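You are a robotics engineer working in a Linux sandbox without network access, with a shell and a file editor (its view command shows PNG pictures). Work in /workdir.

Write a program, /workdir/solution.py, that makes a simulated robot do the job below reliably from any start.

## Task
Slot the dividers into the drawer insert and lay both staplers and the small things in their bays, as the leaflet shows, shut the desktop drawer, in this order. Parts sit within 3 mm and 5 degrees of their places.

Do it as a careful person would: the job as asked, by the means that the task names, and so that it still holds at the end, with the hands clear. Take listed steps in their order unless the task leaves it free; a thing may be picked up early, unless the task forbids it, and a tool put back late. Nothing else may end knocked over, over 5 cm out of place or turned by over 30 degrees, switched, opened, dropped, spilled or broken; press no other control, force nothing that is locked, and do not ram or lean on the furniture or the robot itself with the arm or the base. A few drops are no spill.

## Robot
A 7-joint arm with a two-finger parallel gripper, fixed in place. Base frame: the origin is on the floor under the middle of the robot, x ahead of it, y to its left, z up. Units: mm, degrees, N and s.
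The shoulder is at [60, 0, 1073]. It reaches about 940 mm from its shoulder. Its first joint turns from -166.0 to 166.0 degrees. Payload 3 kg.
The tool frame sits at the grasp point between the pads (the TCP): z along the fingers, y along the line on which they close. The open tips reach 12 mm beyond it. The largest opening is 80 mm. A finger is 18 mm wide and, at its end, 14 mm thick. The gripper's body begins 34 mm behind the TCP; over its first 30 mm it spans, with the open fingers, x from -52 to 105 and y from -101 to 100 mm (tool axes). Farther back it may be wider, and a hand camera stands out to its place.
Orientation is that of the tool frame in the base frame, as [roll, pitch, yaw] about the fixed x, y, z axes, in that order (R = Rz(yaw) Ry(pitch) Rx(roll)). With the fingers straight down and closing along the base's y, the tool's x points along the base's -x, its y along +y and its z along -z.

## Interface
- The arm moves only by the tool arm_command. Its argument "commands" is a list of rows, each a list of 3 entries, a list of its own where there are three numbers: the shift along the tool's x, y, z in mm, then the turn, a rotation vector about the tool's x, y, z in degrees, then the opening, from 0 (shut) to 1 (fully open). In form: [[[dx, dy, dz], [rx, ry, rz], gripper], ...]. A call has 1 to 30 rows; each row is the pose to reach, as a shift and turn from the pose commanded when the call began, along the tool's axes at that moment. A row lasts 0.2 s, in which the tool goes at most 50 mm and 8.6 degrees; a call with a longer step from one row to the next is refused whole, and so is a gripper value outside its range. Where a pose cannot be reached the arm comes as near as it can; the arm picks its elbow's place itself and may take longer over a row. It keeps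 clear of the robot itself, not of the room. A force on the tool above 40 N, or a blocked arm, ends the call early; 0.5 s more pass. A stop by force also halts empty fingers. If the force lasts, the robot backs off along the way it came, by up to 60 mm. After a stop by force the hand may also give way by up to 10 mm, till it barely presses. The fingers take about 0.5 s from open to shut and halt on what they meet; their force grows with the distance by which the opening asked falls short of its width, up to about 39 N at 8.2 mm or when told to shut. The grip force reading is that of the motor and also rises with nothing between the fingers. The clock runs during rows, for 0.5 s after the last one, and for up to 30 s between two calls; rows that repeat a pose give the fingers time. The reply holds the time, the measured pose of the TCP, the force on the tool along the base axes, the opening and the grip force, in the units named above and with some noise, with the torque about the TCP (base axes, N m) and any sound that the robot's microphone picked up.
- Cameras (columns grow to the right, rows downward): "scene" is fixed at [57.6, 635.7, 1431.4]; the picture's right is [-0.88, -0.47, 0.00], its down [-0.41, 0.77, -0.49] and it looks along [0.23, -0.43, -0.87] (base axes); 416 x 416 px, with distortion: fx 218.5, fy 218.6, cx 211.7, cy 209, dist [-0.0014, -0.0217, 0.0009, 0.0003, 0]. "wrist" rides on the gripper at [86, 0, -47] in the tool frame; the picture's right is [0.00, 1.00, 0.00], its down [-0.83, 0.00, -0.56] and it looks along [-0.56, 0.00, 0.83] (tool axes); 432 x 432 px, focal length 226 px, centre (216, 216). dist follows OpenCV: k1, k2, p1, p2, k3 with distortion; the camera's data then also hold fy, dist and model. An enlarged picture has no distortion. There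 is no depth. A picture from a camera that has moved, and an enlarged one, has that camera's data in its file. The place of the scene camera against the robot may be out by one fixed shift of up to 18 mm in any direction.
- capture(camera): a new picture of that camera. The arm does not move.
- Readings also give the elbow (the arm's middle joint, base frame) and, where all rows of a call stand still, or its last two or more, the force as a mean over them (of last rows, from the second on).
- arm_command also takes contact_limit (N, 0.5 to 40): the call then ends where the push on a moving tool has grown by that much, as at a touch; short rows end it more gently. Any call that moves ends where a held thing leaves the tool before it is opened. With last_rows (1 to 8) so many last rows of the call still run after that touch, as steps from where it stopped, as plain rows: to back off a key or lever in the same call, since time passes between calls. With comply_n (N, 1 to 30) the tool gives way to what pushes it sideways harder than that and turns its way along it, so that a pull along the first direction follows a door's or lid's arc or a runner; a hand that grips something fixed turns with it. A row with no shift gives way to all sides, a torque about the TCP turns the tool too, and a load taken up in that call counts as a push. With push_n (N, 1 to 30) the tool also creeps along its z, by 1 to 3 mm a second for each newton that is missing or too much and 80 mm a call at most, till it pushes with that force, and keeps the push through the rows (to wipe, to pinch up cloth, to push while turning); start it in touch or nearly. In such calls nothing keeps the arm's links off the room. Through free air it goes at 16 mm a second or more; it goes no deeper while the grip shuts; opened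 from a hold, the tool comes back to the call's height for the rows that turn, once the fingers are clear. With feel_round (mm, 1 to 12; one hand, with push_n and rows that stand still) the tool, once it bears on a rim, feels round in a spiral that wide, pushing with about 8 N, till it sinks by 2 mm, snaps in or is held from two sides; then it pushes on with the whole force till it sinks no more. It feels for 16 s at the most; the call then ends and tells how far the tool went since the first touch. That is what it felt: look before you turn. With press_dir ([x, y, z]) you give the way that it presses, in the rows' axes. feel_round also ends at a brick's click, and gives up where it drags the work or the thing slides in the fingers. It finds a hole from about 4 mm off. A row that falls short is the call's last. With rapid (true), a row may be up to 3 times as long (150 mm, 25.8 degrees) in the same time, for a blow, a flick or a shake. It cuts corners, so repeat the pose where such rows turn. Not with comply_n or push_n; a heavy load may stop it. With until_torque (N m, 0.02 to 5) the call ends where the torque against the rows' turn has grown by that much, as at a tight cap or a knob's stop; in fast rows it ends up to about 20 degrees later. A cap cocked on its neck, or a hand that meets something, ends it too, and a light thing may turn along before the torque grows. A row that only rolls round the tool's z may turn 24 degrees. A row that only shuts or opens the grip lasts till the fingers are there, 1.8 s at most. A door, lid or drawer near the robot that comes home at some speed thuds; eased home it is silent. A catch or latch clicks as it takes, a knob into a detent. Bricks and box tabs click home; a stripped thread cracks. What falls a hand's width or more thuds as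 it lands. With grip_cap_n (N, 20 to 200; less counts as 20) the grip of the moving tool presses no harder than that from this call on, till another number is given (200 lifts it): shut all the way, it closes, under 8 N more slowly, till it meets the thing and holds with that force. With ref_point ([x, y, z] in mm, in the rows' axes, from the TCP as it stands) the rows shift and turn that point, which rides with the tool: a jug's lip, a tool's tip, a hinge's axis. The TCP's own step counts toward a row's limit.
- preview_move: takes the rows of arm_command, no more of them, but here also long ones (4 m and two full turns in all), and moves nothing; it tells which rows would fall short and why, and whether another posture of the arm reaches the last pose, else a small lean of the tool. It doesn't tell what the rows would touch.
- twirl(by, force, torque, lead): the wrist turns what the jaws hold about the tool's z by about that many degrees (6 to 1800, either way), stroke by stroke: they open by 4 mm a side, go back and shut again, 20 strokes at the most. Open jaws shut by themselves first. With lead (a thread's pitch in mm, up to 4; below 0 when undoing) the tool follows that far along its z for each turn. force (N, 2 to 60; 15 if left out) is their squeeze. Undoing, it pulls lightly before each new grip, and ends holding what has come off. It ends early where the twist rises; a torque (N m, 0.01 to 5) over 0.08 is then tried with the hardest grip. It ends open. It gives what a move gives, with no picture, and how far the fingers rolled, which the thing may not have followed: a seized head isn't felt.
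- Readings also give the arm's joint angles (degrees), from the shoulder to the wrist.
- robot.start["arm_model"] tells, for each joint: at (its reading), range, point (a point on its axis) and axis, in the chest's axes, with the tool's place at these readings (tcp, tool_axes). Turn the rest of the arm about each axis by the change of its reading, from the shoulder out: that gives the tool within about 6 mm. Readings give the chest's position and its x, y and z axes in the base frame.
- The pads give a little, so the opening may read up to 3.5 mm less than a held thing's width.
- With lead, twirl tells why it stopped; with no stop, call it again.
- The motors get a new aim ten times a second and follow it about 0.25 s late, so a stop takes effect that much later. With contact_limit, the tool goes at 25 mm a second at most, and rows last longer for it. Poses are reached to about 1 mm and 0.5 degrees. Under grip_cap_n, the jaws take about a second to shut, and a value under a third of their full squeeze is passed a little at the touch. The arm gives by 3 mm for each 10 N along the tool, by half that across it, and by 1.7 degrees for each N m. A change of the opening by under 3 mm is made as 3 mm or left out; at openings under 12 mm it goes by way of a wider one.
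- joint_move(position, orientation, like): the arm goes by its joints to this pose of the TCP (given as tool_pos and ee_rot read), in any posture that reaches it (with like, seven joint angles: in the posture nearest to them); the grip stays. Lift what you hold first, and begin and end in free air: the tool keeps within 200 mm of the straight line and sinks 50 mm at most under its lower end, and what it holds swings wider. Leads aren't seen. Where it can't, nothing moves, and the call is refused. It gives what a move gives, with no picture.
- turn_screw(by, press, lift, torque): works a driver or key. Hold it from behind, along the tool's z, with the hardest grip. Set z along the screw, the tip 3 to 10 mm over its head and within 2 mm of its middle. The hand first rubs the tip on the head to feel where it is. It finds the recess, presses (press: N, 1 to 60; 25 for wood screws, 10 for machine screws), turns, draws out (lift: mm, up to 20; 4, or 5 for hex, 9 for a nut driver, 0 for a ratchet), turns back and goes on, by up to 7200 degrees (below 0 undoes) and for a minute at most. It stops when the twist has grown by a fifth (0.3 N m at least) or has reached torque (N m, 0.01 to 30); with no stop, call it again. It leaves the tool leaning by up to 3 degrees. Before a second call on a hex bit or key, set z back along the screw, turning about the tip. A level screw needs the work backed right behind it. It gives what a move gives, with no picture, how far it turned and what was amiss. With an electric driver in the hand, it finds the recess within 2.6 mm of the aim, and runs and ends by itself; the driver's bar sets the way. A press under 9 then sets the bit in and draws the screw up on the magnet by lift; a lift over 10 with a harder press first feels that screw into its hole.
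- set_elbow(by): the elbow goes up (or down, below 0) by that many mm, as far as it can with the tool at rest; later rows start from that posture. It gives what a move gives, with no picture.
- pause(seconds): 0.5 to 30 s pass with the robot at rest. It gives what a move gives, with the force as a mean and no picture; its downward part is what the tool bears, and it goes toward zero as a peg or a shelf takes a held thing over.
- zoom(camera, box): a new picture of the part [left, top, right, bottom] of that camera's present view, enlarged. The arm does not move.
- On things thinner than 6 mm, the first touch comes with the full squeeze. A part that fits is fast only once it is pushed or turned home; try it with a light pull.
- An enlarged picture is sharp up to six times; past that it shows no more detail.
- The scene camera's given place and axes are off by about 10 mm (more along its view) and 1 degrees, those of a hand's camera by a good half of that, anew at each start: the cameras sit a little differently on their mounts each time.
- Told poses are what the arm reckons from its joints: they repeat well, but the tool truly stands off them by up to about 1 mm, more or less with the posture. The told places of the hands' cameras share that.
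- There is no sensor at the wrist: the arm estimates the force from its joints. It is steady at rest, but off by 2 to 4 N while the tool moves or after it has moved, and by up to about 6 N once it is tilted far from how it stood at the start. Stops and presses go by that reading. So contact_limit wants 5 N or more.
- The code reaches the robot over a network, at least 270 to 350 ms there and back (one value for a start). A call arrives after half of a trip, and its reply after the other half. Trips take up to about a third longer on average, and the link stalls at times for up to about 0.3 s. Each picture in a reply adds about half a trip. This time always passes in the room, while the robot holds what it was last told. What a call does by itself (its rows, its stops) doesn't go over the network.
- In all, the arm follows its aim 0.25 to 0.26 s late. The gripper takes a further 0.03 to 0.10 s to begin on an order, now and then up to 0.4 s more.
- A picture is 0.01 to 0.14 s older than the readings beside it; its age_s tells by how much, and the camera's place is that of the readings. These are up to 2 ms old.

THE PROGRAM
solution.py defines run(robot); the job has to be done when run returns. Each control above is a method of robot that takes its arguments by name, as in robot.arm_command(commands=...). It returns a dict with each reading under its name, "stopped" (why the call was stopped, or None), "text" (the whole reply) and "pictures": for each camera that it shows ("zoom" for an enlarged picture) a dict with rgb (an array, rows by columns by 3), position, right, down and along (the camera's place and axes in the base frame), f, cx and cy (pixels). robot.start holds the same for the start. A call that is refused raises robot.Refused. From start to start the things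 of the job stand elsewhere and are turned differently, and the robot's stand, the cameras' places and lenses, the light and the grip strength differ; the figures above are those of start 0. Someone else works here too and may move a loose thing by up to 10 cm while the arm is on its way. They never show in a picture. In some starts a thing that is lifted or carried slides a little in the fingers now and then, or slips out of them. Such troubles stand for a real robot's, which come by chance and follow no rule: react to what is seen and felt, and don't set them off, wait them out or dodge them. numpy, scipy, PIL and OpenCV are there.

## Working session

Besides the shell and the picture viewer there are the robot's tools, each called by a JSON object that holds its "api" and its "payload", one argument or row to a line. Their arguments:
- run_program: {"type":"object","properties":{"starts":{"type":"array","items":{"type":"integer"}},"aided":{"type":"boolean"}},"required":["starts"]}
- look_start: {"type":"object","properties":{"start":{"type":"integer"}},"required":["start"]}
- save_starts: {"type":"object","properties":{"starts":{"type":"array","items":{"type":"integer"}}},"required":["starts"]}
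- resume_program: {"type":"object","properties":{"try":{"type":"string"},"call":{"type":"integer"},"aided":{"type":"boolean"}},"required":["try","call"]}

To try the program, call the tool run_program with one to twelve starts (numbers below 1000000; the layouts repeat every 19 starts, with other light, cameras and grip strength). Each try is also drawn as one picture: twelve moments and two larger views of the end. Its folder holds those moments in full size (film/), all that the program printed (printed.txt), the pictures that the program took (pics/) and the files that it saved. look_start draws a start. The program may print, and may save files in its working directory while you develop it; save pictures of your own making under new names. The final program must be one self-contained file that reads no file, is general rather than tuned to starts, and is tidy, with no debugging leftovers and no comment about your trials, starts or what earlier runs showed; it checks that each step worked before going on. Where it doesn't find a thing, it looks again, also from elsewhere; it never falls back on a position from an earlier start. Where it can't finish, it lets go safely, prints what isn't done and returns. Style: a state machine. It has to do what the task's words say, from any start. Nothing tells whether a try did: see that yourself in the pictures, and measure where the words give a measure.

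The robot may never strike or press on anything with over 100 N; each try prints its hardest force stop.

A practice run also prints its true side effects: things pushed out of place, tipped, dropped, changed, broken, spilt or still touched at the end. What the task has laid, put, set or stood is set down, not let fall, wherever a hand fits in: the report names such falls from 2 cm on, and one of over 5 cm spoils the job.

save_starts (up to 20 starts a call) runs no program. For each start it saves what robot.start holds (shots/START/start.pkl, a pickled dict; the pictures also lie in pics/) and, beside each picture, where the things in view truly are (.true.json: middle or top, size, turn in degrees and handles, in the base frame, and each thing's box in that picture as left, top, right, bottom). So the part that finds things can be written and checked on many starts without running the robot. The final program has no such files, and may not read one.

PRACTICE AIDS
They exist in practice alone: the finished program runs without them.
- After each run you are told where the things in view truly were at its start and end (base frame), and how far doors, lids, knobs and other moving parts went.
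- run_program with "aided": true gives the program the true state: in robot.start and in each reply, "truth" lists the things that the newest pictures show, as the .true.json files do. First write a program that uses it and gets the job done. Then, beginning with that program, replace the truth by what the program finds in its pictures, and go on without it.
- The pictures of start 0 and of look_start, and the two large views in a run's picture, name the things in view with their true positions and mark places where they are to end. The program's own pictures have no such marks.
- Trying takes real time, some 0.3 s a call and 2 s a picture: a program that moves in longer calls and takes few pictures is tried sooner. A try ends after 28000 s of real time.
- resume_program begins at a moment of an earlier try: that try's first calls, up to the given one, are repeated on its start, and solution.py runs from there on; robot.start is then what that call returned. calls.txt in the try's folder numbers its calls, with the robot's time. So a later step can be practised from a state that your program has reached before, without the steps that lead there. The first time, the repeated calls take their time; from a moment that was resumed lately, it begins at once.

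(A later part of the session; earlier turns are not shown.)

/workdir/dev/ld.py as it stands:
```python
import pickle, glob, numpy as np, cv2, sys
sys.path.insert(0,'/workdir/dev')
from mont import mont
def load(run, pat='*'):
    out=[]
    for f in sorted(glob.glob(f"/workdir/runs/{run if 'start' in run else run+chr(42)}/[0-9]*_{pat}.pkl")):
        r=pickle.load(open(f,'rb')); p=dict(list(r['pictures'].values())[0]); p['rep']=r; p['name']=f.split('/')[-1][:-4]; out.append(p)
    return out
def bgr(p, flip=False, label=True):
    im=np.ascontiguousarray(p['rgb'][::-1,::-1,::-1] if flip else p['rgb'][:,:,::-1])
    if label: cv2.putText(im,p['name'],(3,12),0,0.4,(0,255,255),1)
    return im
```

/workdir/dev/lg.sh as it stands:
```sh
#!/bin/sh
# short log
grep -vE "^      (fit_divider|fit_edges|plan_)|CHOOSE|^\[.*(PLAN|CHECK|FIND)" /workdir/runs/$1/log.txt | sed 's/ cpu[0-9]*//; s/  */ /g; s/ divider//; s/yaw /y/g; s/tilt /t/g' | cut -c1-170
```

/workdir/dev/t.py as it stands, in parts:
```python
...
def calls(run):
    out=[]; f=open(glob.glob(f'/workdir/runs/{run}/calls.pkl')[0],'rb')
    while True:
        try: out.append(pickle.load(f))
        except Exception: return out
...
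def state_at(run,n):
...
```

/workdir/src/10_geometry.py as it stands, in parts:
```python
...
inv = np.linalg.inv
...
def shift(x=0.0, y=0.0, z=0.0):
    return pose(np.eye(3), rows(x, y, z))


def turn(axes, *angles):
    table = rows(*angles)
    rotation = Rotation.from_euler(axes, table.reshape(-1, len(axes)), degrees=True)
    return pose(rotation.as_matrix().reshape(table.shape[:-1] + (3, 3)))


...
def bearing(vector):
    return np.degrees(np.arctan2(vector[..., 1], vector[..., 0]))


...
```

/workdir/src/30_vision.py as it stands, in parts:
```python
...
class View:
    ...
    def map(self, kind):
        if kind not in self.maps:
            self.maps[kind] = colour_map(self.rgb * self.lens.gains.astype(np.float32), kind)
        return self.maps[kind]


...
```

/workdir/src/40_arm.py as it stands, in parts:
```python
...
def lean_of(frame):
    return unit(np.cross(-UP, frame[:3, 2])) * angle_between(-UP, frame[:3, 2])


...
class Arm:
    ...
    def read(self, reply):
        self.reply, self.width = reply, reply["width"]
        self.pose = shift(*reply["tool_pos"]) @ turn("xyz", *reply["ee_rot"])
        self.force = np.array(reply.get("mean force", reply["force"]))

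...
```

View /workdir/tmp/m.png

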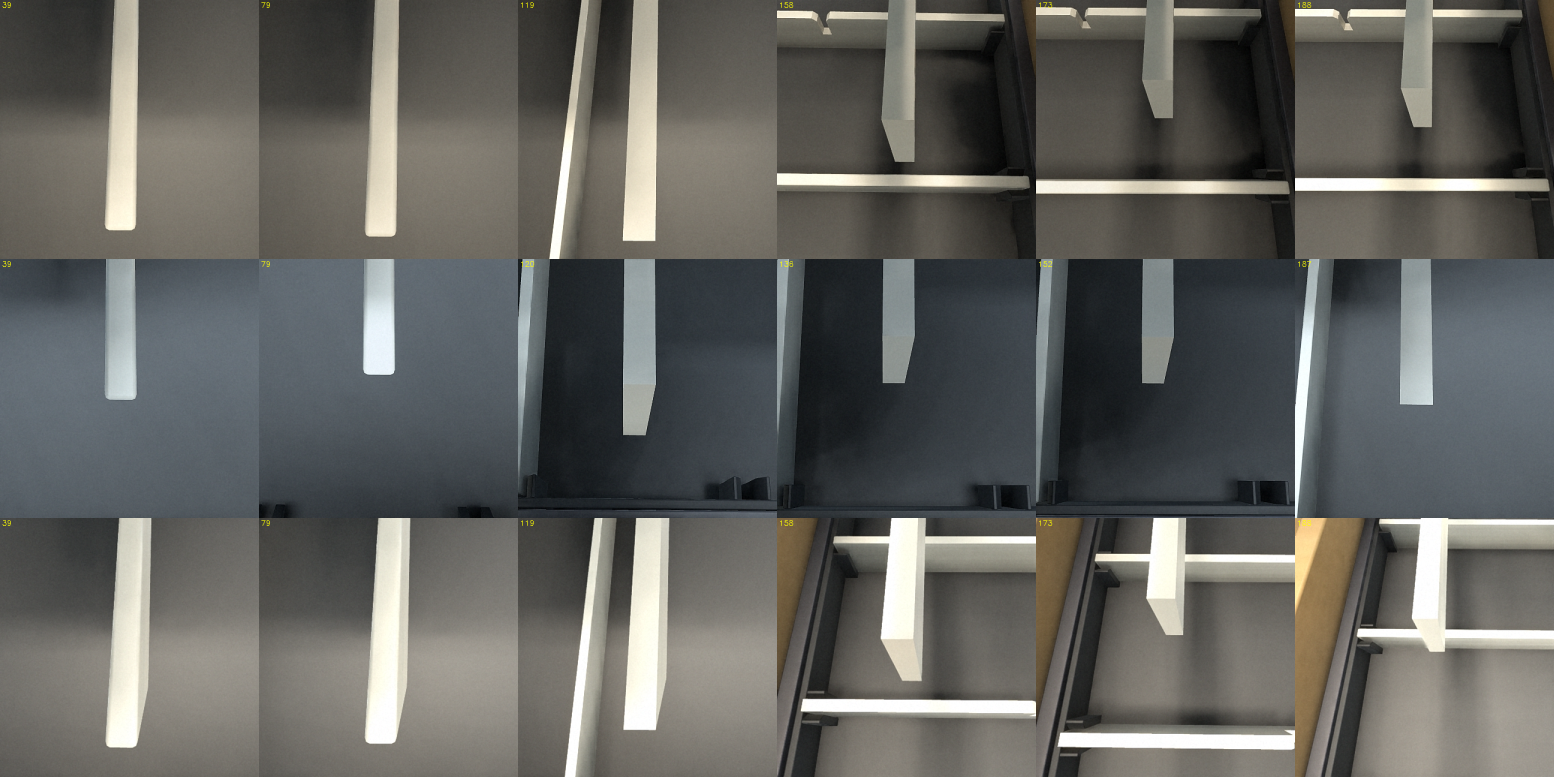

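```bash
cd /workdir && cat > dev/cl.py <<'E'
exec(open('/workdir/dev/t.py').read())
r=sys.argv[1]; C=calls(r); np.set_printoptions(precision=1)
for rng in sys.argv[2:]:
  a,b=map(int,rng.split('-')); lens,d=state_at(r,a); print()
  for n in range(a,min(b+1,len(C))):
    name,kw,rep=C[n]
    if name!='arm_command': print(n,name); continue
    E=inv(d.insert)@shift(*rep['tool_pos'])@turn('xyz',*rep['ee_rot'])
    print(n,f"t{rep['clock']:.1f}",len(kw['commands']),'rows',np.round(kw['commands'][-1][0],1),'cl',kw.get('contact_limit'),'p',E[:3,3],'h %.1f'%bearing(-E[:3,0]),'lean',lean_of(E)[:2],'F',d.insert[:3,:3].T@rep['force'],'w',rep['width'],(rep['stopped'] or '')[:45])
E
python3 dev/cl.py 019_start25 224-232 255-262 40-49; dev/lg.sh 019_start25 | sed -n 151,400p
```

```text
224 zoom
225 t440.3 4 rows [-8.3 44.6 -1. ] cl None p [ 72.4  -0.3 908.5] h -0.4 lean [ 0.1 -0.8] F [ 0.9 -2.8 -2.2] w 3.5 
226 t442.3 6 rows [ 1.   0.1 60.7] cl None p [ 72.2   0.2 848. ] h -0.4 lean [ 0.1 -0.8] F [ 1.7 -0.4 -0.7] w 3.5 
227 t443.5 2 rows [-0.  -0.1  4. ] cl None p [ 72.3  -0.2 843.6] h -0.4 lean [ 0.1 -0.8] F [ 2.3 -1.3 -0.9] w 3.5 
228 t445.1 4 rows [0.1 0.  9.9] cl 8.0 p [ 72.3   0.4 834.8] h -0.4 lean [ 0.1 -0.8] F [ 1.3 -2.1 -1.6] w 3.5 
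229 t446.3 2 rows [ 4.  -0.  -0.1] cl None p [ 69.2  -0.2 834.5] h -0.3 lean [ 0.1 -0.8] F [ 2.  -1.7 -1.4] w 3.5 
230 t447.9 4 rows [ 0.1 -0.   7. ] cl 12 p [ 68.7   0.1 827.8] h -0.3 lean [ 0.1 -1. ] F [ 1.1 -0.4  0. ] w 3.8 
231 t449.1 2 rows [-2.1  0.   3. ] cl 12 p [ 71.    0.4 825.3] h -0.3 lean [ 0.1 -0.3] F [ 1.7 -1.   0.5] w 3.8 
232 t450.9 6 rows [ 0.   0.  11.5] cl 10 p [ 70.9   0.8 820. ] h -0.4 lean [ 0.2 -0.2] F [ 2.  -1.6  0.1] w 3.5 stopped in row 5: the force on the tool chang

255 t495.2 4 rows [-12.3  45.7  -1. ] cl None p [ 71.8   0.8 909. ] h -0.5 lean [ 0.1 -1.2] F [ 2.  -1.4 -0.5] w 3.5 
256 t497.2 6 rows [ 1.2 -0.1 61.1] cl None p [ 71.7   0.5 847.8] h -0.5 lean [ 0.1 -1.2] F [ 3.9 -0.8 -0.6] w 3.5 
257 t498.4 2 rows [0.1 0.1 4.1] cl None p [ 71.7   0.8 843.6] h -0.5 lean [ 0.1 -1.2] F [ 3.  -1.3 -0.6] w 3.5 
258 t500.0 4 rows [ 0.2 -0.  10.1] cl 8.0 p [ 71.5   1.  833.2] h -0.5 lean [ 0.1 -1.2] F [ 1.3 -0.7 -0.4] w 3.5 
259 t501.4 3 rows [ 4.  -0.  -0.1] cl None p [ 68.    0.6 833.6] h -0.4 lean [ 0.1 -1.2] F [ 3.1 -1.  -1.2] w 3.5 
260 t503.0 4 rows [ 0.1 -0.   7. ] cl 12 p [ 67.4   1.  827.1] h -0.5 lean [ 0.1 -1.7] F [ 1.1 -0.6  2.4] w 3.8 
261 t504.2 2 rows [-2.1  0.   3. ] cl 12 p [ 70.5   0.8 824.9] h -0.5 lean [-0.  -0.8] F [0.6 0.4 2.9] w 3.8 
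262 t506.1 6 rows [-0.   0.  11.5] cl 10 p [ 69.2   1.8 819.2] h -0.5 lean [ 0.1 -0.8] F [ 2.1 -1.7  1.4] w 3.8 stopped in row 5: the force on the tool chang

40 t75.8 1 rows [ 0.8 -0.  -4.4] cl None p [ 34.4  69.  903.4] h 90.2 lean [-9.9 -0. ] F [ 1.8 -0.3 -3.6] w 4.0 
41 t78.2 7 rows [ 79.6 106.   14. ] cl None p [-72.  -11.7 903.2] h 89.9 lean [-7.1  0.1] F [ 2.3 -0.1 -4. ] w 4.0 
42 t80.2 6 rows [-8.6 -0.  68.8] cl None p [-72.2 -11.5 833.8] h 89.9 lean [-6.9  0. ] F [ 0.9 -2.8 -1.9] w 4.0 
43 t81.4 2 rows [-7.5 -0.   3.1] cl None p [-72.   -4.5 829.8] h 89.9 lean [-6.9  0. ] F [ 1.9 -0.8 -1.4] w 4.0 
44 t83.0 4 rows [-1.2 -0.   9.9] cl 8.0 p [-72.1  -4.2 820.2] h 90.0 lean [-6.9 -0. ] F [ 3.4 -1.7 -1.2] w 4.0 
45 t84.2 2 rows [ 4.  -0.   0.5] cl None p [-72.   -7.6 820.7] h 89.9 lean [-6.9  0.1] F [ 2.   0.4 -2.4] w 4.0 
46 t85.9 4 rows [-0.9 -0.   6.9] cl 12 p [-72.   -7.9 813.5] h 90.0 lean [-6.9 -0. ] F [ 1.6 -0.3 -0.1] w 4.0 
47 t87.3 3 rows [-3.3 -0.   2.3] cl 12 p [-72.1  -6.2 810.5] h 89.9 lean [-9.8 -0.1] F [ 0.1 -2.4 -0.2] w 4.0 
48 t89.9 9 rows [-3.5 -0.  19.7] cl 10 p [-71.8  -5.4 791.9] h 89.9 lean [-9.8 -0.1] F [-0.3 -0.7  3.8] w 4.0 
49 t91.3 2 rows [-0. -0.  0.] cl None p [-71.9  -5.2 790.2] h 89.9 lean [-10.2  -0.2] F [ 1.9 -1.2  0.2] w 12.0 
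 fit_held_end -7.399999999999942 (0.0s)
SLOT (short): the divider did not go down its slots
 hold [-0. 7. 19.8] w 3.5 F [ 0.5 -1. 0.1]
[430 t847] RECOVER short
[431 t849] SQUARE short
 hold [-0. 7. 20.2] w 3.5 F [ 0.2 -2.6 -0.4]
[434 t858] SLOT short
 fit_held_end -7.29999999999994 (0.0s)
SLOT (short): the divider did not go down its slots
 hold [-0. 14.3 20.2] w 3.5 F [-1.7 -4.8 0.5]
[445 t874] RECOVER short
[446 t876] SQUARE short
 hold [ 0. 14.3 18.6] w 3.5 F [0.6 0.5 0. ]
[449 t885] SLOT short
 fit_held_end -3.099999999999957 (0.0s)
SLOT (short): the divider did not go down its slots
 hold [ 0. 17.4 18.6] w 3.5 F [ 0.9 -2.9 -1. ]
[460 t902] RECOVER short
 insert [0.8 0.4 0. ] y0.4 t0.0 | TRUE [ 0.7 0.6 776. ] y0.1 t0 [759.0, 793.0]
 seen [ 15.1 139.6 862.2] y90.2 t0.5 | TRUE [-15.9 139.8 862. ] y90.1 t0 [844.0, 880.0] misfit [170.6 179.8]
 carry final True tcp in part [-0. -0. 20.] depth 10.0 open 20.0 w 4.0 lean 1 -> 0 spin 52 -> -122 drop 12
[477 t938] TAKE short
 hold [ 0. 0. 20.4] w 3.5 F [-0.9 -1.4 -1. ]
[482 t952] SQUARE short
 hold [ 0. 0. 20.4] w 3.5 F [-0.6 -2.3 1.5]
[484 t958] SLOT short
 fit_held_end -7.099999999999945 (0.0s)
SLOT (short): the divider did not go down its slots
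 hold [ 0. 7.1 20.4] w 3.5 F [-1.6 -3.5 0.9]
[496 t979] RECOVER short
[497 t981] SQUARE short
 hold [ 0. 7.1 19.4] w 3.5 F [ 0.3 -2.2 0. ]
[500 t990] SLOT short
 fit_held_end -6.399999999999945 (0.0s)
SLOT (short): the divider did not go down its slots
 hold [ 0. 13.5 19.4] w 3.5 F [-1.2 -3.4 0.5]
[511 t1006] RECOVER short
[512 t1008] SQUARE short
 hold [ 0. 13.5 18. ] w 3.5 F [-0.6 -3.1 -0.4]
[515 t1017] SLOT short
 fit_held_end -4.199999999999953 (0.0s)
SLOT (short): the divider did not go down its slots
 hold [ 0. 17.7 18. ] w 3.5 F [-1. -2. 2.5]
[526 t1034] RECOVER short
 insert [1.2 0.8 0. ] y0.4 t0.0 | TRUE [ 1.4 1.3 776. ] y0.1 t0 [759.0, 793.0]
 seen [ 17.1 139.3 861.6] y89.9 t0.1 | TRUE [-33.6 139.1 862. ] y90.1 t0 [844.0, 880.0] misfit [169.3 179.5]
 carry final True tcp in part [ 0. 0. 20.] depth 10.0 open 20.0 w 4.0 lean 0 -> 0 spin -128 -> 58 drop 12
[542 t1068] TAKE short
 hold [ 0. -0.1 19.7] w 3.5 F [-1.1 -2.5 -4.1]
[546 t1077] SQUARE short
 hold [-0. -0.1 19.2] w 3.5 F [-0.5 -4.7 1. ]
[549 t1089] SLOT short
 fit_held_end None (0.0s)
SLOT (short): the divider's end does not show where it should
 hold [-0. -0.1 19.2] w 3.5 F [-0.8 0. -1.3]
[552 t1093] RECOVER short
[553 t1095] SQUARE short
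 hold [-0. -0.1 19. ] w 3.5 F [-0.9 -3.4 0.4]
[555 t1103] SLOT short
 fit_held_end None (0.0s)
SLOT (short): the divider's end does not show where it should
 hold [-0. -0.1 19. ] w 3.5 F [ 3. -2.5 -0.8]
[558 t1106] RECOVER short
[559 t1109] SQUARE short
 hold [-0. -0.1 19.1] w 3.5 F [ 0.3 -2.2 -0.1]
[561 t1116] SLOT short
 fit_held_end None (0.0s)
SLOT (short): the divider's end does not show where it should
 hold [-0. -0.1 19.1] w 3.5 F [ 0.4 -1.6 -1.5]
[564 t1120] RECOVER short
 insert [1.3 0.6 0. ] y0.4 t0.0 | TRUE [ 1.4 1.3 776. ] y0.1 t0 [759.0, 793.0]
 seen [ 0.2 138.9 862.1] y-90.3 t0.3 | TRUE [ 50.6 138.6 862. ] y-89.9 t0 [844.0, 880.0] misfit [175.6 0.8]
 carry final True tcp in part [-0. -0. 20.] depth 10.0 open 20.0 w 4.0 lean 0 -> 0 spin -129 -> -122 drop 12
[579 t1151] TAKE short
 hold [-0. -0.5 20.5] w 3.5 F [ 1. -1.8 -2.6]
[583 t1160] SQUARE short
 hold [-0. -0.5 20.4] w 3.5 F [ 1.7 -1.1 -0.7]
[585 t1167] SLOT short
 fit_held_end -7.599999999999941 (0.0s)
SLOT (short): the divider did not go down its slots
 hold [-0. 7.1 20.4] w 3.5 F [-1.5 -2.3 13.6]
[596 t1183] RECOVER short
[597 t1186] SQUARE short
 hold [-0. 7.1 22.4] w 3.5 F [ 1.4 -3.7 -1.7]
[600 t1194] SLOT short
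 fit_held_end -7.699999999999939 (0.0s)
 let go at [ 70.2 -0.1 795. ] F [-2.9 -0.7 1.3] w 3.5
 hold [-0. 14.8 22.4] w 12.5 F [ 0.7 -2.7 -1.1]
 insert [-1.5 0.3 0. ] y0.3 t0.0 | TRUE [ -1.4 -0.1 776. ] y0.1 t0 [759.0, 793.0]
 seen [135.5 1.3 809.9] y-89.7 t25.7 | TRUE [135.8 1.6 810. ] y-89.9 t26 [763.0, 857.0] misfit [71.6 25.7]
 carry final True tcp in part [ 0. 6. 20.] depth 10.0 open 20.0 w 4.0 lean 26 -> 0 spin -117 -> -122 drop 12
[629 t1243] TAKE short
 hold [ 0. 6.1 20. ] w 3.5 F [ 0.4 0.3 -2.2]
[635 t1260] SQUARE short
 hold [ 0. 6.1 20.1] w 3.8 F [ 0.2 -2.7 1.5]
[639 t1270] SLOT short
 fit_held_end -1.4999999999999627 (0.0s)
 let go at [ 71.1 0.3 793. ] F [ 0.5 -0.3 1. ] w 3.5
 hold [ 0. 7.6 20.1] w 11.5 F [ 0.2 -2.7 -0.2]
 insert [-0.8 0. 0. ] y0.2 t0.0 | TRUE [ -0.7 0.6 776. ] y0.1 t0 [759.0, 793.0]
 seen [ 70.9 0.8 781.2] y-89.9 t0.0 | TRUE [ 70.7 1.5 781. ] y-89.9 t0 [763.0, 799.0] misfit [0.6 0.1]
 fit_thing yellow staple refill support 0.61 share 0.90 free t5 level ratio 0.990 (0.1s)
 fit_thing green staple remover support 0.97 share 0.94 free t13 level ratio 0.927 (0.0s)
 fit_thing orange tape roll support 1.00 share 0.95 free t1 level ratio 1.000 (0.1s)
 fit_thing blue stapler support 0.82 share 0.97 free t2 level ratio 0.998 (0.1s)
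 fit_thing red stapler support 0.79 share 0.95 free t2 level ratio 0.999 (0.1s)
 seen [235.1 -1.2 773.5] y180.0 t0.0 | TRUE [234.8 -1. 773. ] y-179.9 t0 [748.0, 799.0] misfit [344.8 0.2]
 carry final True tcp in part [-0. -1. 11.4] depth 25.0 open 50.0 w 34.0 lean 5 -> 5 spin -19 -> -48 drop 0
[702 t1384] TAKE red stapler
 hold [-0. -1.5 11.4] w 33.2 F [ 0.5 -2.2 -4.2]
[709 t1398] LAY red stapler
 let go at [-108.2 0. 788.8] F [ 1. -2. 1.6] w 33.2
 insert [-1.2 0.2 0. ] y0.3 t0.0 | TRUE [ -0.7 0.6 776. ] y0.1 t0 [759.0, 793.0]
 fit_thing red stapler support 0.62 share 0.97 free t1 level ratio 0.985 (0.1s)
 seen [-109.1 -0.6 788.5] y-179.6 t0.0 | TRUE [-108.9 -0.4 788. ] y-179.9 t0 [763.0, 814.0] misfit [0.6 0.1]
 fit_thing blue stapler support 0.76 share 0.96 free t3 level ratio 0.998 (0.1s)
 seen [307. -1.1 773.5] y-180.0 t0.0 | TRUE [306.9 -0.8 773. ] y-179.9 t0 [748.0, 799.0] misfit [345.5 0.2]
 carry final True tcp in part [-0. -1. 11.4] depth 25.0 open 50.0 w 34.0 lean 5 -> 5 spin -14 -> -42 drop 0
[731 t1443] TAKE blue stapler
 hold [-0. -1. 11.2] w 33.2 F [-0.1 -2.9 -4.4]
[738 t1457] LAY blue stapler
 >> 739 stopped in row 4: the held thing left the tool; the commanded pose is now the measured one
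LAY (blue stapler): it left the fingers
[739 t1458] RECOVER blue stapler
 insert [-1.3 0.3 0. ] y0.3 t0.0 | TRUE [ -0.7 0.6 776. ] y0.1 t0 [759.0, 793.0]
 fit_thing blue stapler support 0.74 share 0.97 free t2 level ratio 0.998 (0.1s)
 seen [306.1 -2.7 773.5] y179.1 t0.0 | TRUE [305.5 -2.3 773. ] y179.1 t0 [748.0, 799.0] misfit [344.7 1.2]
 carry final True tcp in part [-0. -1. 11.4] depth 25.0 open 50.0 w 34.0 lean 5 -> 5 spin -15 -> -42 drop 0
[749 t1476] TAKE blue stapler
 hold [-0. -1.1 11.7] w 33.2 F [ 1.2 -2.6 -4.3]
[756 t1491] LAY blue stapler
 let go at [-37.1 0.9 788.6] F [ 2.8 -1.6 1.3] w 33.2
 insert [-1.8 0.1 0. ] y0.3 t0.0 | TRUE [ -2.1 0.6 776. ] y0.1 t0 [759.0, 793.0]
 fit_thing blue stapler support 0.55 share 0.99 free t4 level ratio 0.975 (0.1s)
 seen [-37.9 1.6 788.5] y-179.8 t0.0 | TRUE [-39.6 1.2 788. ] y-179.9 t0 [763.0, 814.0] misfit [2. 0.1]
 fit_thing orange tape roll support 1.00 share 0.95 free t1 level ratio 0.998 (0.1s)
 seen [412. 72. 757.5] y0.3 t0.0 | TRUE [412.1 72.2 757. ] y-18.9 t0 [748.0, 767.0] misfit [328.7 0. ]
 carry final True tcp in part [-2.1 -3.6 11.6] depth 10.0 open 64.0 w 48.0 lean 20 -> 25 spin 141 -> -89 drop 18
[778 t1536] TAKE orange tape roll
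 hold [-2.1 -3.7 12.1] w 46.5 F [ 0.2 0. -1.2]
[785 t1554] LAY orange tape roll
 let go at [107.4 -46.1 794.1] F [ 0.4 -2.4 -0.7] w 46.5
 insert [-1.9 0.3 0. ] y0.3 t0.0 | TRUE [ -2.1 0.6 776. ] y0.1 t0 [759.0, 793.0]
 fit_thing orange tape roll support 0.89 share 0.83 free t1 level ratio 0.996 (0.1s)
 seen [106. -45.7 772.5] y0.3 t0.0 | TRUE [105.5 -45.8 772. ] y132.1 t0 [763.0, 782.0] misfit [0.9 0. ]
 fit_thing green staple remover support 0.97 share 0.95 free t13 level ratio 0.918 (0.0s)
 seen [438.9 -5.7 763.8] y-58.0 t12.8 | TRUE [439.1 -5.5 764. ] y-58.9 t13 [740.0, 788.0] misfit [410.9 60.2]
 carry final True tcp in part [-0. -1.8 10.5] depth 10.0 open 44.0 w 28.0 lean 6 -> 10 spin -64 -> -36 drop 0
[808 t1604] TAKE green staple remover
 hold [-0. -1.8 10.8] w 27.5 F [-0.5 -3.2 -1.5]
[815 t1619] LAY green staple remover
 let go at [ 34.1 47.8 780.5] F [-1.7 -2.1 2. ] w 27.5
 insert [-1.5 0.3 0. ] y0.3 t0.0 | TRUE [ -2.1 0.6 776. ] y0.1 t0 [759.0, 793.0]
 fit_thing green staple remover support 0.84 share 0.96 free t4 level ratio 0.986 (0.0s)
 seen [ 31.8 47.9 780.5] y0.9 t0.0 | TRUE [ 31.7 48.7 780. ] y0.1 t0 [763.0, 798.0] misfit [0.5 0.6]
 fit_thing yellow staple refill support 0.61 share 0.90 free t4 level ratio 0.989 (0.1s)
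 seen [ 404.2 -106. 759. ] y138.1 t0.0 | TRUE [ 404. -106. 759.] y138.1 t0 [748.0, 770.0] misfit [376.4 137.9]
 carry final True tcp in part [-0. -0. 12.7] depth 10.0 open 52.0 w 36.0 lean 0 -> 0 spin -44 -> 145 drop 8
[837 t1664] TAKE yellow staple refill
 hold [-0. -0.1 12.3] w 34.8 F [ 1.4 -3.5 -2.2]
[844 t1679] LAY yellow staple refill
 let go at [ 34.2 -47.5 781.9] F [-0.3 -0.8 -0.5] w 34.8
 insert [-1.4 0.1 0. ] y0.3 t0.0 | TRUE [ -1.4 -0.1 776. ] y0.1 t0 [759.0, 793.0]
 fit_thing yellow staple refill support 0.71 share 0.86 free t3 level ratio 0.950 (0.1s)
 seen [ 33. -47. 775.3] y0.3 t1.6 | TRUE [ 33.3 -47.4 774. ] y0.1 t0 [763.0, 785.0] misfit [1.3 1.6]
[862 t1720] REVIEW 
Traceback (most recent call last):
 File "solution.py", line 1648, in run
 try: job.run()
 ~~~~~~~^^
 File "solution.py", line 1322, in run
 state = self.step(state)
 File "solution.py", line 1621, in step
 new = super().step(state)
 File "solution.py", line 1329, in step
 return getattr(self, state.name.lower())()
 ~~~~~~~~~~~~~~~~~~~~~~~~~~~~~~~~~^^
 File "solution.py", line 1531, in review
 part.pose = self.eyes.confirm(part, views)
 ~~~~~~~~~~~~~~~~~^^^^^^^^^^^^^
TypeError: Eyes.confirm() missing 1 required positional argument: 'frame'
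```

```bash
cd /workdir && wc -l src/*.py && cat src/10_geometry.py src/20_model.py
```

```text
  135 src/10_geometry.py
  152 src/20_model.py
  414 src/30_vision.py
  144 src/40_arm.py
  231 src/45_looking.py
  209 src/50_planning.py
  283 src/60_job.py
 1568 total
import itertools
import math
from dataclasses import dataclass, field, replace
from enum import Enum, auto

import cv2
import numpy as np
from scipy.spatial import ConvexHull
from scipy.spatial.transform import Rotation

# ---------------------------------------------------------------------------------------
# Geometry. A pose is a 4x4 matrix; a box is the 4x4 matrix that maps the cube [-1, 1]^3
# onto it. Lengths are in mm, angles in degrees.
# ---------------------------------------------------------------------------------------

inv = np.linalg.inv
norm = np.linalg.norm
UP = np.array([0.0, 0.0, 1.0])
CUBE = np.array(list(itertools.product((-1.0, 1.0), repeat=3)))
NO_BOXES = np.zeros((0, 4, 4))


def pose(rotation, position=(0.0, 0.0, 0.0)):
    out = np.zeros(np.broadcast_shapes(np.shape(rotation)[:-2], np.shape(position)[:-1]) + (4, 4))
    out[..., :3, :3], out[..., :3, 3], out[..., 3, 3] = rotation, position, 1.0
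    return out


def rows(*columns):
    return np.stack(np.broadcast_arrays(*columns), axis=-1).astype(float)


def combinations(*choices):
    """One array for each argument; together they run through all combinations."""
    return [grid.ravel() for grid in np.meshgrid(*choices, indexing="ij")]


def shift(x=0.0, y=0.0, z=0.0):
    return pose(np.eye(3), rows(x, y, z))


def turn(axes, *angles):
    table = rows(*angles)
    rotation = Rotation.from_euler(axes, table.reshape(-1, len(axes)), degrees=True)
    return pose(rotation.as_matrix().reshape(table.shape[:-1] + (3, 3)))


def twist(values):
    """Poses from rows of shift and rotation vector."""
    values = np.array(values, float)
    return pose(Rotation.from_rotvec(values[..., 3:], degrees=True).as_matrix(), values[..., :3])


def rotvec(frame):
    return Rotation.from_matrix(frame[..., :3, :3]).as_rotvec(degrees=True)


def apply(frame, points):
    moved = np.asarray(points, float) @ np.swapaxes(frame[..., :3, :3], -1, -2)
    return moved + (frame[..., None, :3, 3] if np.ndim(points) > 1 else frame[..., :3, 3])


def unit(vectors):
    return vectors / np.maximum(norm(vectors, axis=-1, keepdims=True), 1e-9)


def wrap(angle):
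    return (angle + 180.0) % 360.0 - 180.0


def bearing(vector):
    return np.degrees(np.arctan2(vector[..., 1], vector[..., 0]))


def angle_between(a, b):
    return np.degrees(np.arccos(np.clip((unit(a) * unit(b)).sum(-1), -1.0, 1.0)))


def down(heading, pitch=0.0, roll=0.0):
    """Fingers down, camera looking towards heading; pitch swings the fingers that way."""
    return turn("ZXY", heading, roll, 180.0 - pitch)


def box(x0, x1, y0, y1, z0, z1):
    low, high = np.array([x0, y0, z0], float), np.array([x1, y1, z1], float)
    return pose(np.diag(abs(high - low) / 2), (low + high) / 2)


def block(x, y, z):
    return box(-x / 2, x / 2, -y / 2, y / 2, -z / 2, z / 2)


def bottoms(boxes):
    return boxes[..., 2, 3] - abs(boxes[..., 2, :3]).sum(-1)


def tops(boxes):
    return 2 * boxes[..., 2, 3] - bottoms(boxes)


def gaps(movers, fixed, far=8.0):
    """Distance (a lower bound, at most far; below 0 inside) of each mover to the fixed boxes."""
    flat = movers.reshape(-1, 4, 4)
    out, low, radius = np.full(len(flat), far), bottoms(flat), norm(flat[:, :3, :3], axis=(1, 2))
    centres = flat[:, :3, 3].copy()
    for other in fixed:
        sides, half = unit(other[:3, :3].T), norm(other[:3, :3], axis=0)
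        near = np.flatnonzero(low - tops(other) < out)
        outside = abs((centres[near] - other[:3, 3]) @ sides.T) - half
        keep = outside.max(1) - radius[near] < out[near]
        near = near[keep]
        rough = (outside[keep] - abs(sides @ flat[near, :3, :3]).sum(-1)).max(1)
        near, rough = near[rough < out[near]], rough[rough < out[near]]
        spans, apart = flat[near, :3, :3], centres[near] - other[:3, 3]
        own = unit(spans.transpose(0, 2, 1))
        crossed = np.cross(own[:, :, None], sides).reshape(-1, 9, 3) + 1e-6 * sides[0]
        axes = np.concatenate([own, unit(crossed)], axis=1)
        fine = (abs(axes @ apart[:, :, None])[..., 0] - abs(axes @ spans).sum(-1)
                - abs(axes @ other[:3, :3]).sum(-1)).max(1)
        out[near] = np.minimum(out[near], np.maximum(rough, fine))
    return out.reshape(movers.shape[:-2])


def hidden(eye, points, boxes, slack=1.5):
    """Which points lie behind one of the boxes as seen from eye."""
    if not len(boxes):
        return np.zeros(len(points), bool)
    into = inv(boxes)
    start = apply(into, eye)[:, None]
    run = apply(into, points + slack * unit(eye - points)) - start + 1e-9
    first, second = (-1 - start) / run, (1 - start) / run
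    enter, leave = np.minimum(first, second).max(-1), np.maximum(first, second).min(-1)
    return ((enter < leave) & (enter < 1) & (enter > 0)).any(0)


# ---------------------------------------------------------------------------------------
# The shapes of the hand, the furniture and the parts. Furniture frames have their origin on
# the floor, x to the right and y to the back.
# ---------------------------------------------------------------------------------------

TIP = 12.0
DESK_TOP, BASE_TOP, POST_TOP, FLOOR, RIM, UNIT_TOP = 740.0, 748.0, 760.0, 763.0, 793.0, 844.0
INNER_X, INNER_Y = 143.0, 93.0
SLOTS = (-72.0, -2.0, 70.0)
RACK_SLOTS = shift((-54, 18, 54, -18), (0, 0, 0, 1.4), BASE_TOP + 18)


def hand_boxes(opening):
    """Both pads, the rest of the fingers, then body, wrist and camera, in the tool frame."""
    layers = ((9.0, 14.5, -6.5, TIP), (10.0, 17.5, -11.0, -6.5),
              (10.5, 21.0, -17.0, -11.0), (10.5, 26.5, -34.0, -17.0))
    fingers = [box(-wide, wide, side * opening / 2, side * (opening / 2 + thick), z0, z1)
               for wide, thick, z0, z1 in layers for side in (-1, 1)]
    return np.array(fingers + [
        box(-23, 23, -101, 101, -42, -34), box(-31, 31, -103, 103, -105, -42),
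        box(-52, -28, -16, 16, -95, -34), box(-50, 50, -50, 50, -260, -105),
        box(70, 106, -24, 24, -80, -37)])


def walls(x, y, thick, z0, z1):
    return [b for s in (-1, 1) for b in (
        box(s * x, s * (x + thick), -y - thick, y + thick, z0, z1),
        box(-x, x, s * y, s * (y + thick), z0, z1))]


def loop(x0, x1, y0, y1, z):
    """Directed edges round a level rectangle that is lighter than what surrounds it."""
    corners = np.array([(x0, y0, z), (x1, y0, z), (x1, y1, z), (x0, y1, z)], float)
    return np.stack([corners, np.roll(corners, -1, 0)], axis=1)


DESK_BOXES = np.array([box(-900, 900, -400, 600, 600, DESK_TOP)])
LEAFLET_BOXES = np.array([box(-300, 600, 380, 520, DESK_TOP, 1150)])
RACK_BOXES = np.array([box(-75, 75, -100, 100, DESK_TOP, BASE_TOP)] + [
    box(x - 7.3, x + 7.3, s * 42, s * 58, BASE_TOP, POST_TOP)
    for x in RACK_SLOTS[:, 0, 3] for s in (-1, 1)])
UNIT_BOXES = np.array([box(-165, 165, 96, 320, DESK_TOP, UNIT_TOP)])
DRAWER_BOXES = np.array(walls(148, 98, 5, DESK_TOP, 796) + [
    box(-162, 162, -121, -105, DESK_TOP, 841), box(-56, 56, -146, -121, 796, 808)])
INSERT_BOXES = np.array(
    walls(INNER_X, INNER_Y, 3, FLOOR, RIM) + [box(-146, 146, -96, 96, DESK_TOP, FLOOR)]
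    + [box(x - 5.6, x + 5.6, s * 86, s * INNER_Y, FLOOR, RIM) for x in SLOTS for s in (-1, 1)]
    + [box(136, INNER_X, -5.6, 5.6, FLOOR, RIM)])


def solid(points):
    """Mesh of a convex body: for each edge its two ends and the normals to its left and right."""
    hull = ConvexHull(points)
    sides = {}
    for corners, normal in zip(hull.simplices, hull.equations[:, :3]):
        a, b, c = points[corners]
        order = corners if np.cross(b - a, c - a) @ normal > 0 else corners[::-1]
        sides.update({(i, j): normal for i, j in zip(order, np.roll(order, -1))})
    return np.array([(points[i], points[j], normal, sides[j, i]) for (i, j), normal in sides.items()
                     if i < j and normal @ sides[j, i] < 0.99999])


def patch(corners):
    """Mesh of a flat patch of another colour; its corners run clockwise as seen from outside."""
    corners = np.array(corners, float)
    normal = unit(np.cross(corners[2] - corners[1], corners[1] - corners[0]))
    return np.array([(a, b, normal, np.zeros(3)) for a, b in zip(corners, np.roll(corners, -1, 0))])


def circle(radius, z, count):
    angles = np.arange(count) * 2 * math.pi / count
    return np.c_[radius * np.cos(angles), radius * np.sin(angles), np.full(count, z)]


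def shell(sections, profile):
    """Points of a cover from cross-sections (y, half width, bottom, top) of one profile."""
    return np.array([(side * across * half, y, low + up * (high - low))
                     for y, half, low, high in sections for across, up in profile for side in (-1, 1)])


def prism(half, outline):
    return np.array([(side * half, y, z) for y, z in outline for side in (-1, 1)], float)


@dataclass(eq=False)
class Part:
    """A thing to fit, with x across, y along and z up from its middle.

    place is its goal in the insert's frame, twins are the turns that leave it the same, and the
    y axis of each of its pinches is a line on which the fingers may close.
    """
    name: str
    step: int
    kind: str
    colour: str
    size: np.ndarray
    mesh: np.ndarray
    place: np.ndarray
    twins: np.ndarray
    pinches: tuple
    notch: tuple = None
    pose: np.ndarray = None
    placed: bool = False
    rounds: int = 0

    @property
    def box(self):
        return block(*self.size)


def make_parts():
    """The parts by the leaflet's steps, each with the place that the leaflet shows."""
    by_sides, by_ends, by_height = turn("z", 90), np.eye(4), turn("ZX", 90, 90)
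    one_way, either_end = turn("z", [0]), turn("z", [0, 180])
    any_way = turn("xz", *combinations((0, 180), (0, 180)))
    all_round = turn("xz", *combinations((0, 180), range(0, 360, 30)))

    def divider(name, step, length, place, twins, notch=None):
        size = np.array([4.0, length, 36.0])
        return Part(name, step, "divider", "cream", size, solid(CUBE * size / 2),
                    shift(z=FLOOR + 18) @ place, twins, (by_sides, by_height), notch)

    def thing(name, step, kind, size, mesh, place, pinches, twins=one_way):
        return Part(name, step, kind, name.split()[0], np.array(size, float), mesh,
                    shift(z=FLOOR + size[2] / 2) @ place, twins, pinches)

    cover = solid(shell(
        [(-76.5, 15, -4, 7), (-72.5, 15, -3, 13), (-33, 15.3, -0.3, 21), (18, 16, 3.5, 26.5),
         (58, 16.7, 7, 27.5), (67.7, 16.5, 9, 23.3), (72.5, 7.5, 10, 22)],
        [(1, 0), (1, 0.25), (0.9, 0.68), (0.6, 0.9), (0.2, 1)]))
    roll = np.concatenate([solid(np.vstack([circle(23.7, -9.7, 24), circle(23.7, 9.7, 24)])),
                           patch(circle(15, 9.7, 16)[::-1]), patch(circle(15, -9.7, 16))])
    wedge = solid(prism(13.3, [(-26, -16), (-26.5, 0.7), (24.7, 16.7), (26.3, -16)]))
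    carton = np.concatenate([solid(CUBE * (18, 30.8, 10.7)), patch(
        [(-18, -30.8, 10.7), (-18, -8, 10.7), (18, -8, 10.7), (18, -30.8, 10.7)])])
    return [
        divider("first plain divider", 2, 185, shift(SLOTS[0]), any_way),
        divider("second plain divider", 2, 185, shift(SLOTS[1]), any_way),
        divider("notched divider", 3, 185, shift(SLOTS[2]), either_end, (0, 0, 11)),
        divider("short divider", 4, 142, shift(71.5) @ turn("z", -90), one_way, (0, -1.4, -11)),
        thing("red stapler", 5, "stapler", (34, 152, 51), cover, shift(-108.5) @ turn("z", 180),
              (by_sides, by_height)),
        thing("blue stapler", 5, "stapler", (34, 152, 51), cover, shift(-37) @ turn("z", 180),
              (by_sides, by_height)),
        thing("orange tape roll", 6, "tape", (48, 48, 19), roll, shift(107.5, -47.5),
              (*turn("z", range(0, 180, 30)), by_height), all_round),
        thing("green staple remover", 6, "remover", (28, 54, 35), wedge, shift(34, 47.5),
              (by_sides, by_ends)),
        thing("yellow staple refill", 6, "refill", (36, 62, 22), carton, shift(34, -47.5),
              (by_sides, by_ends, by_height))]
```

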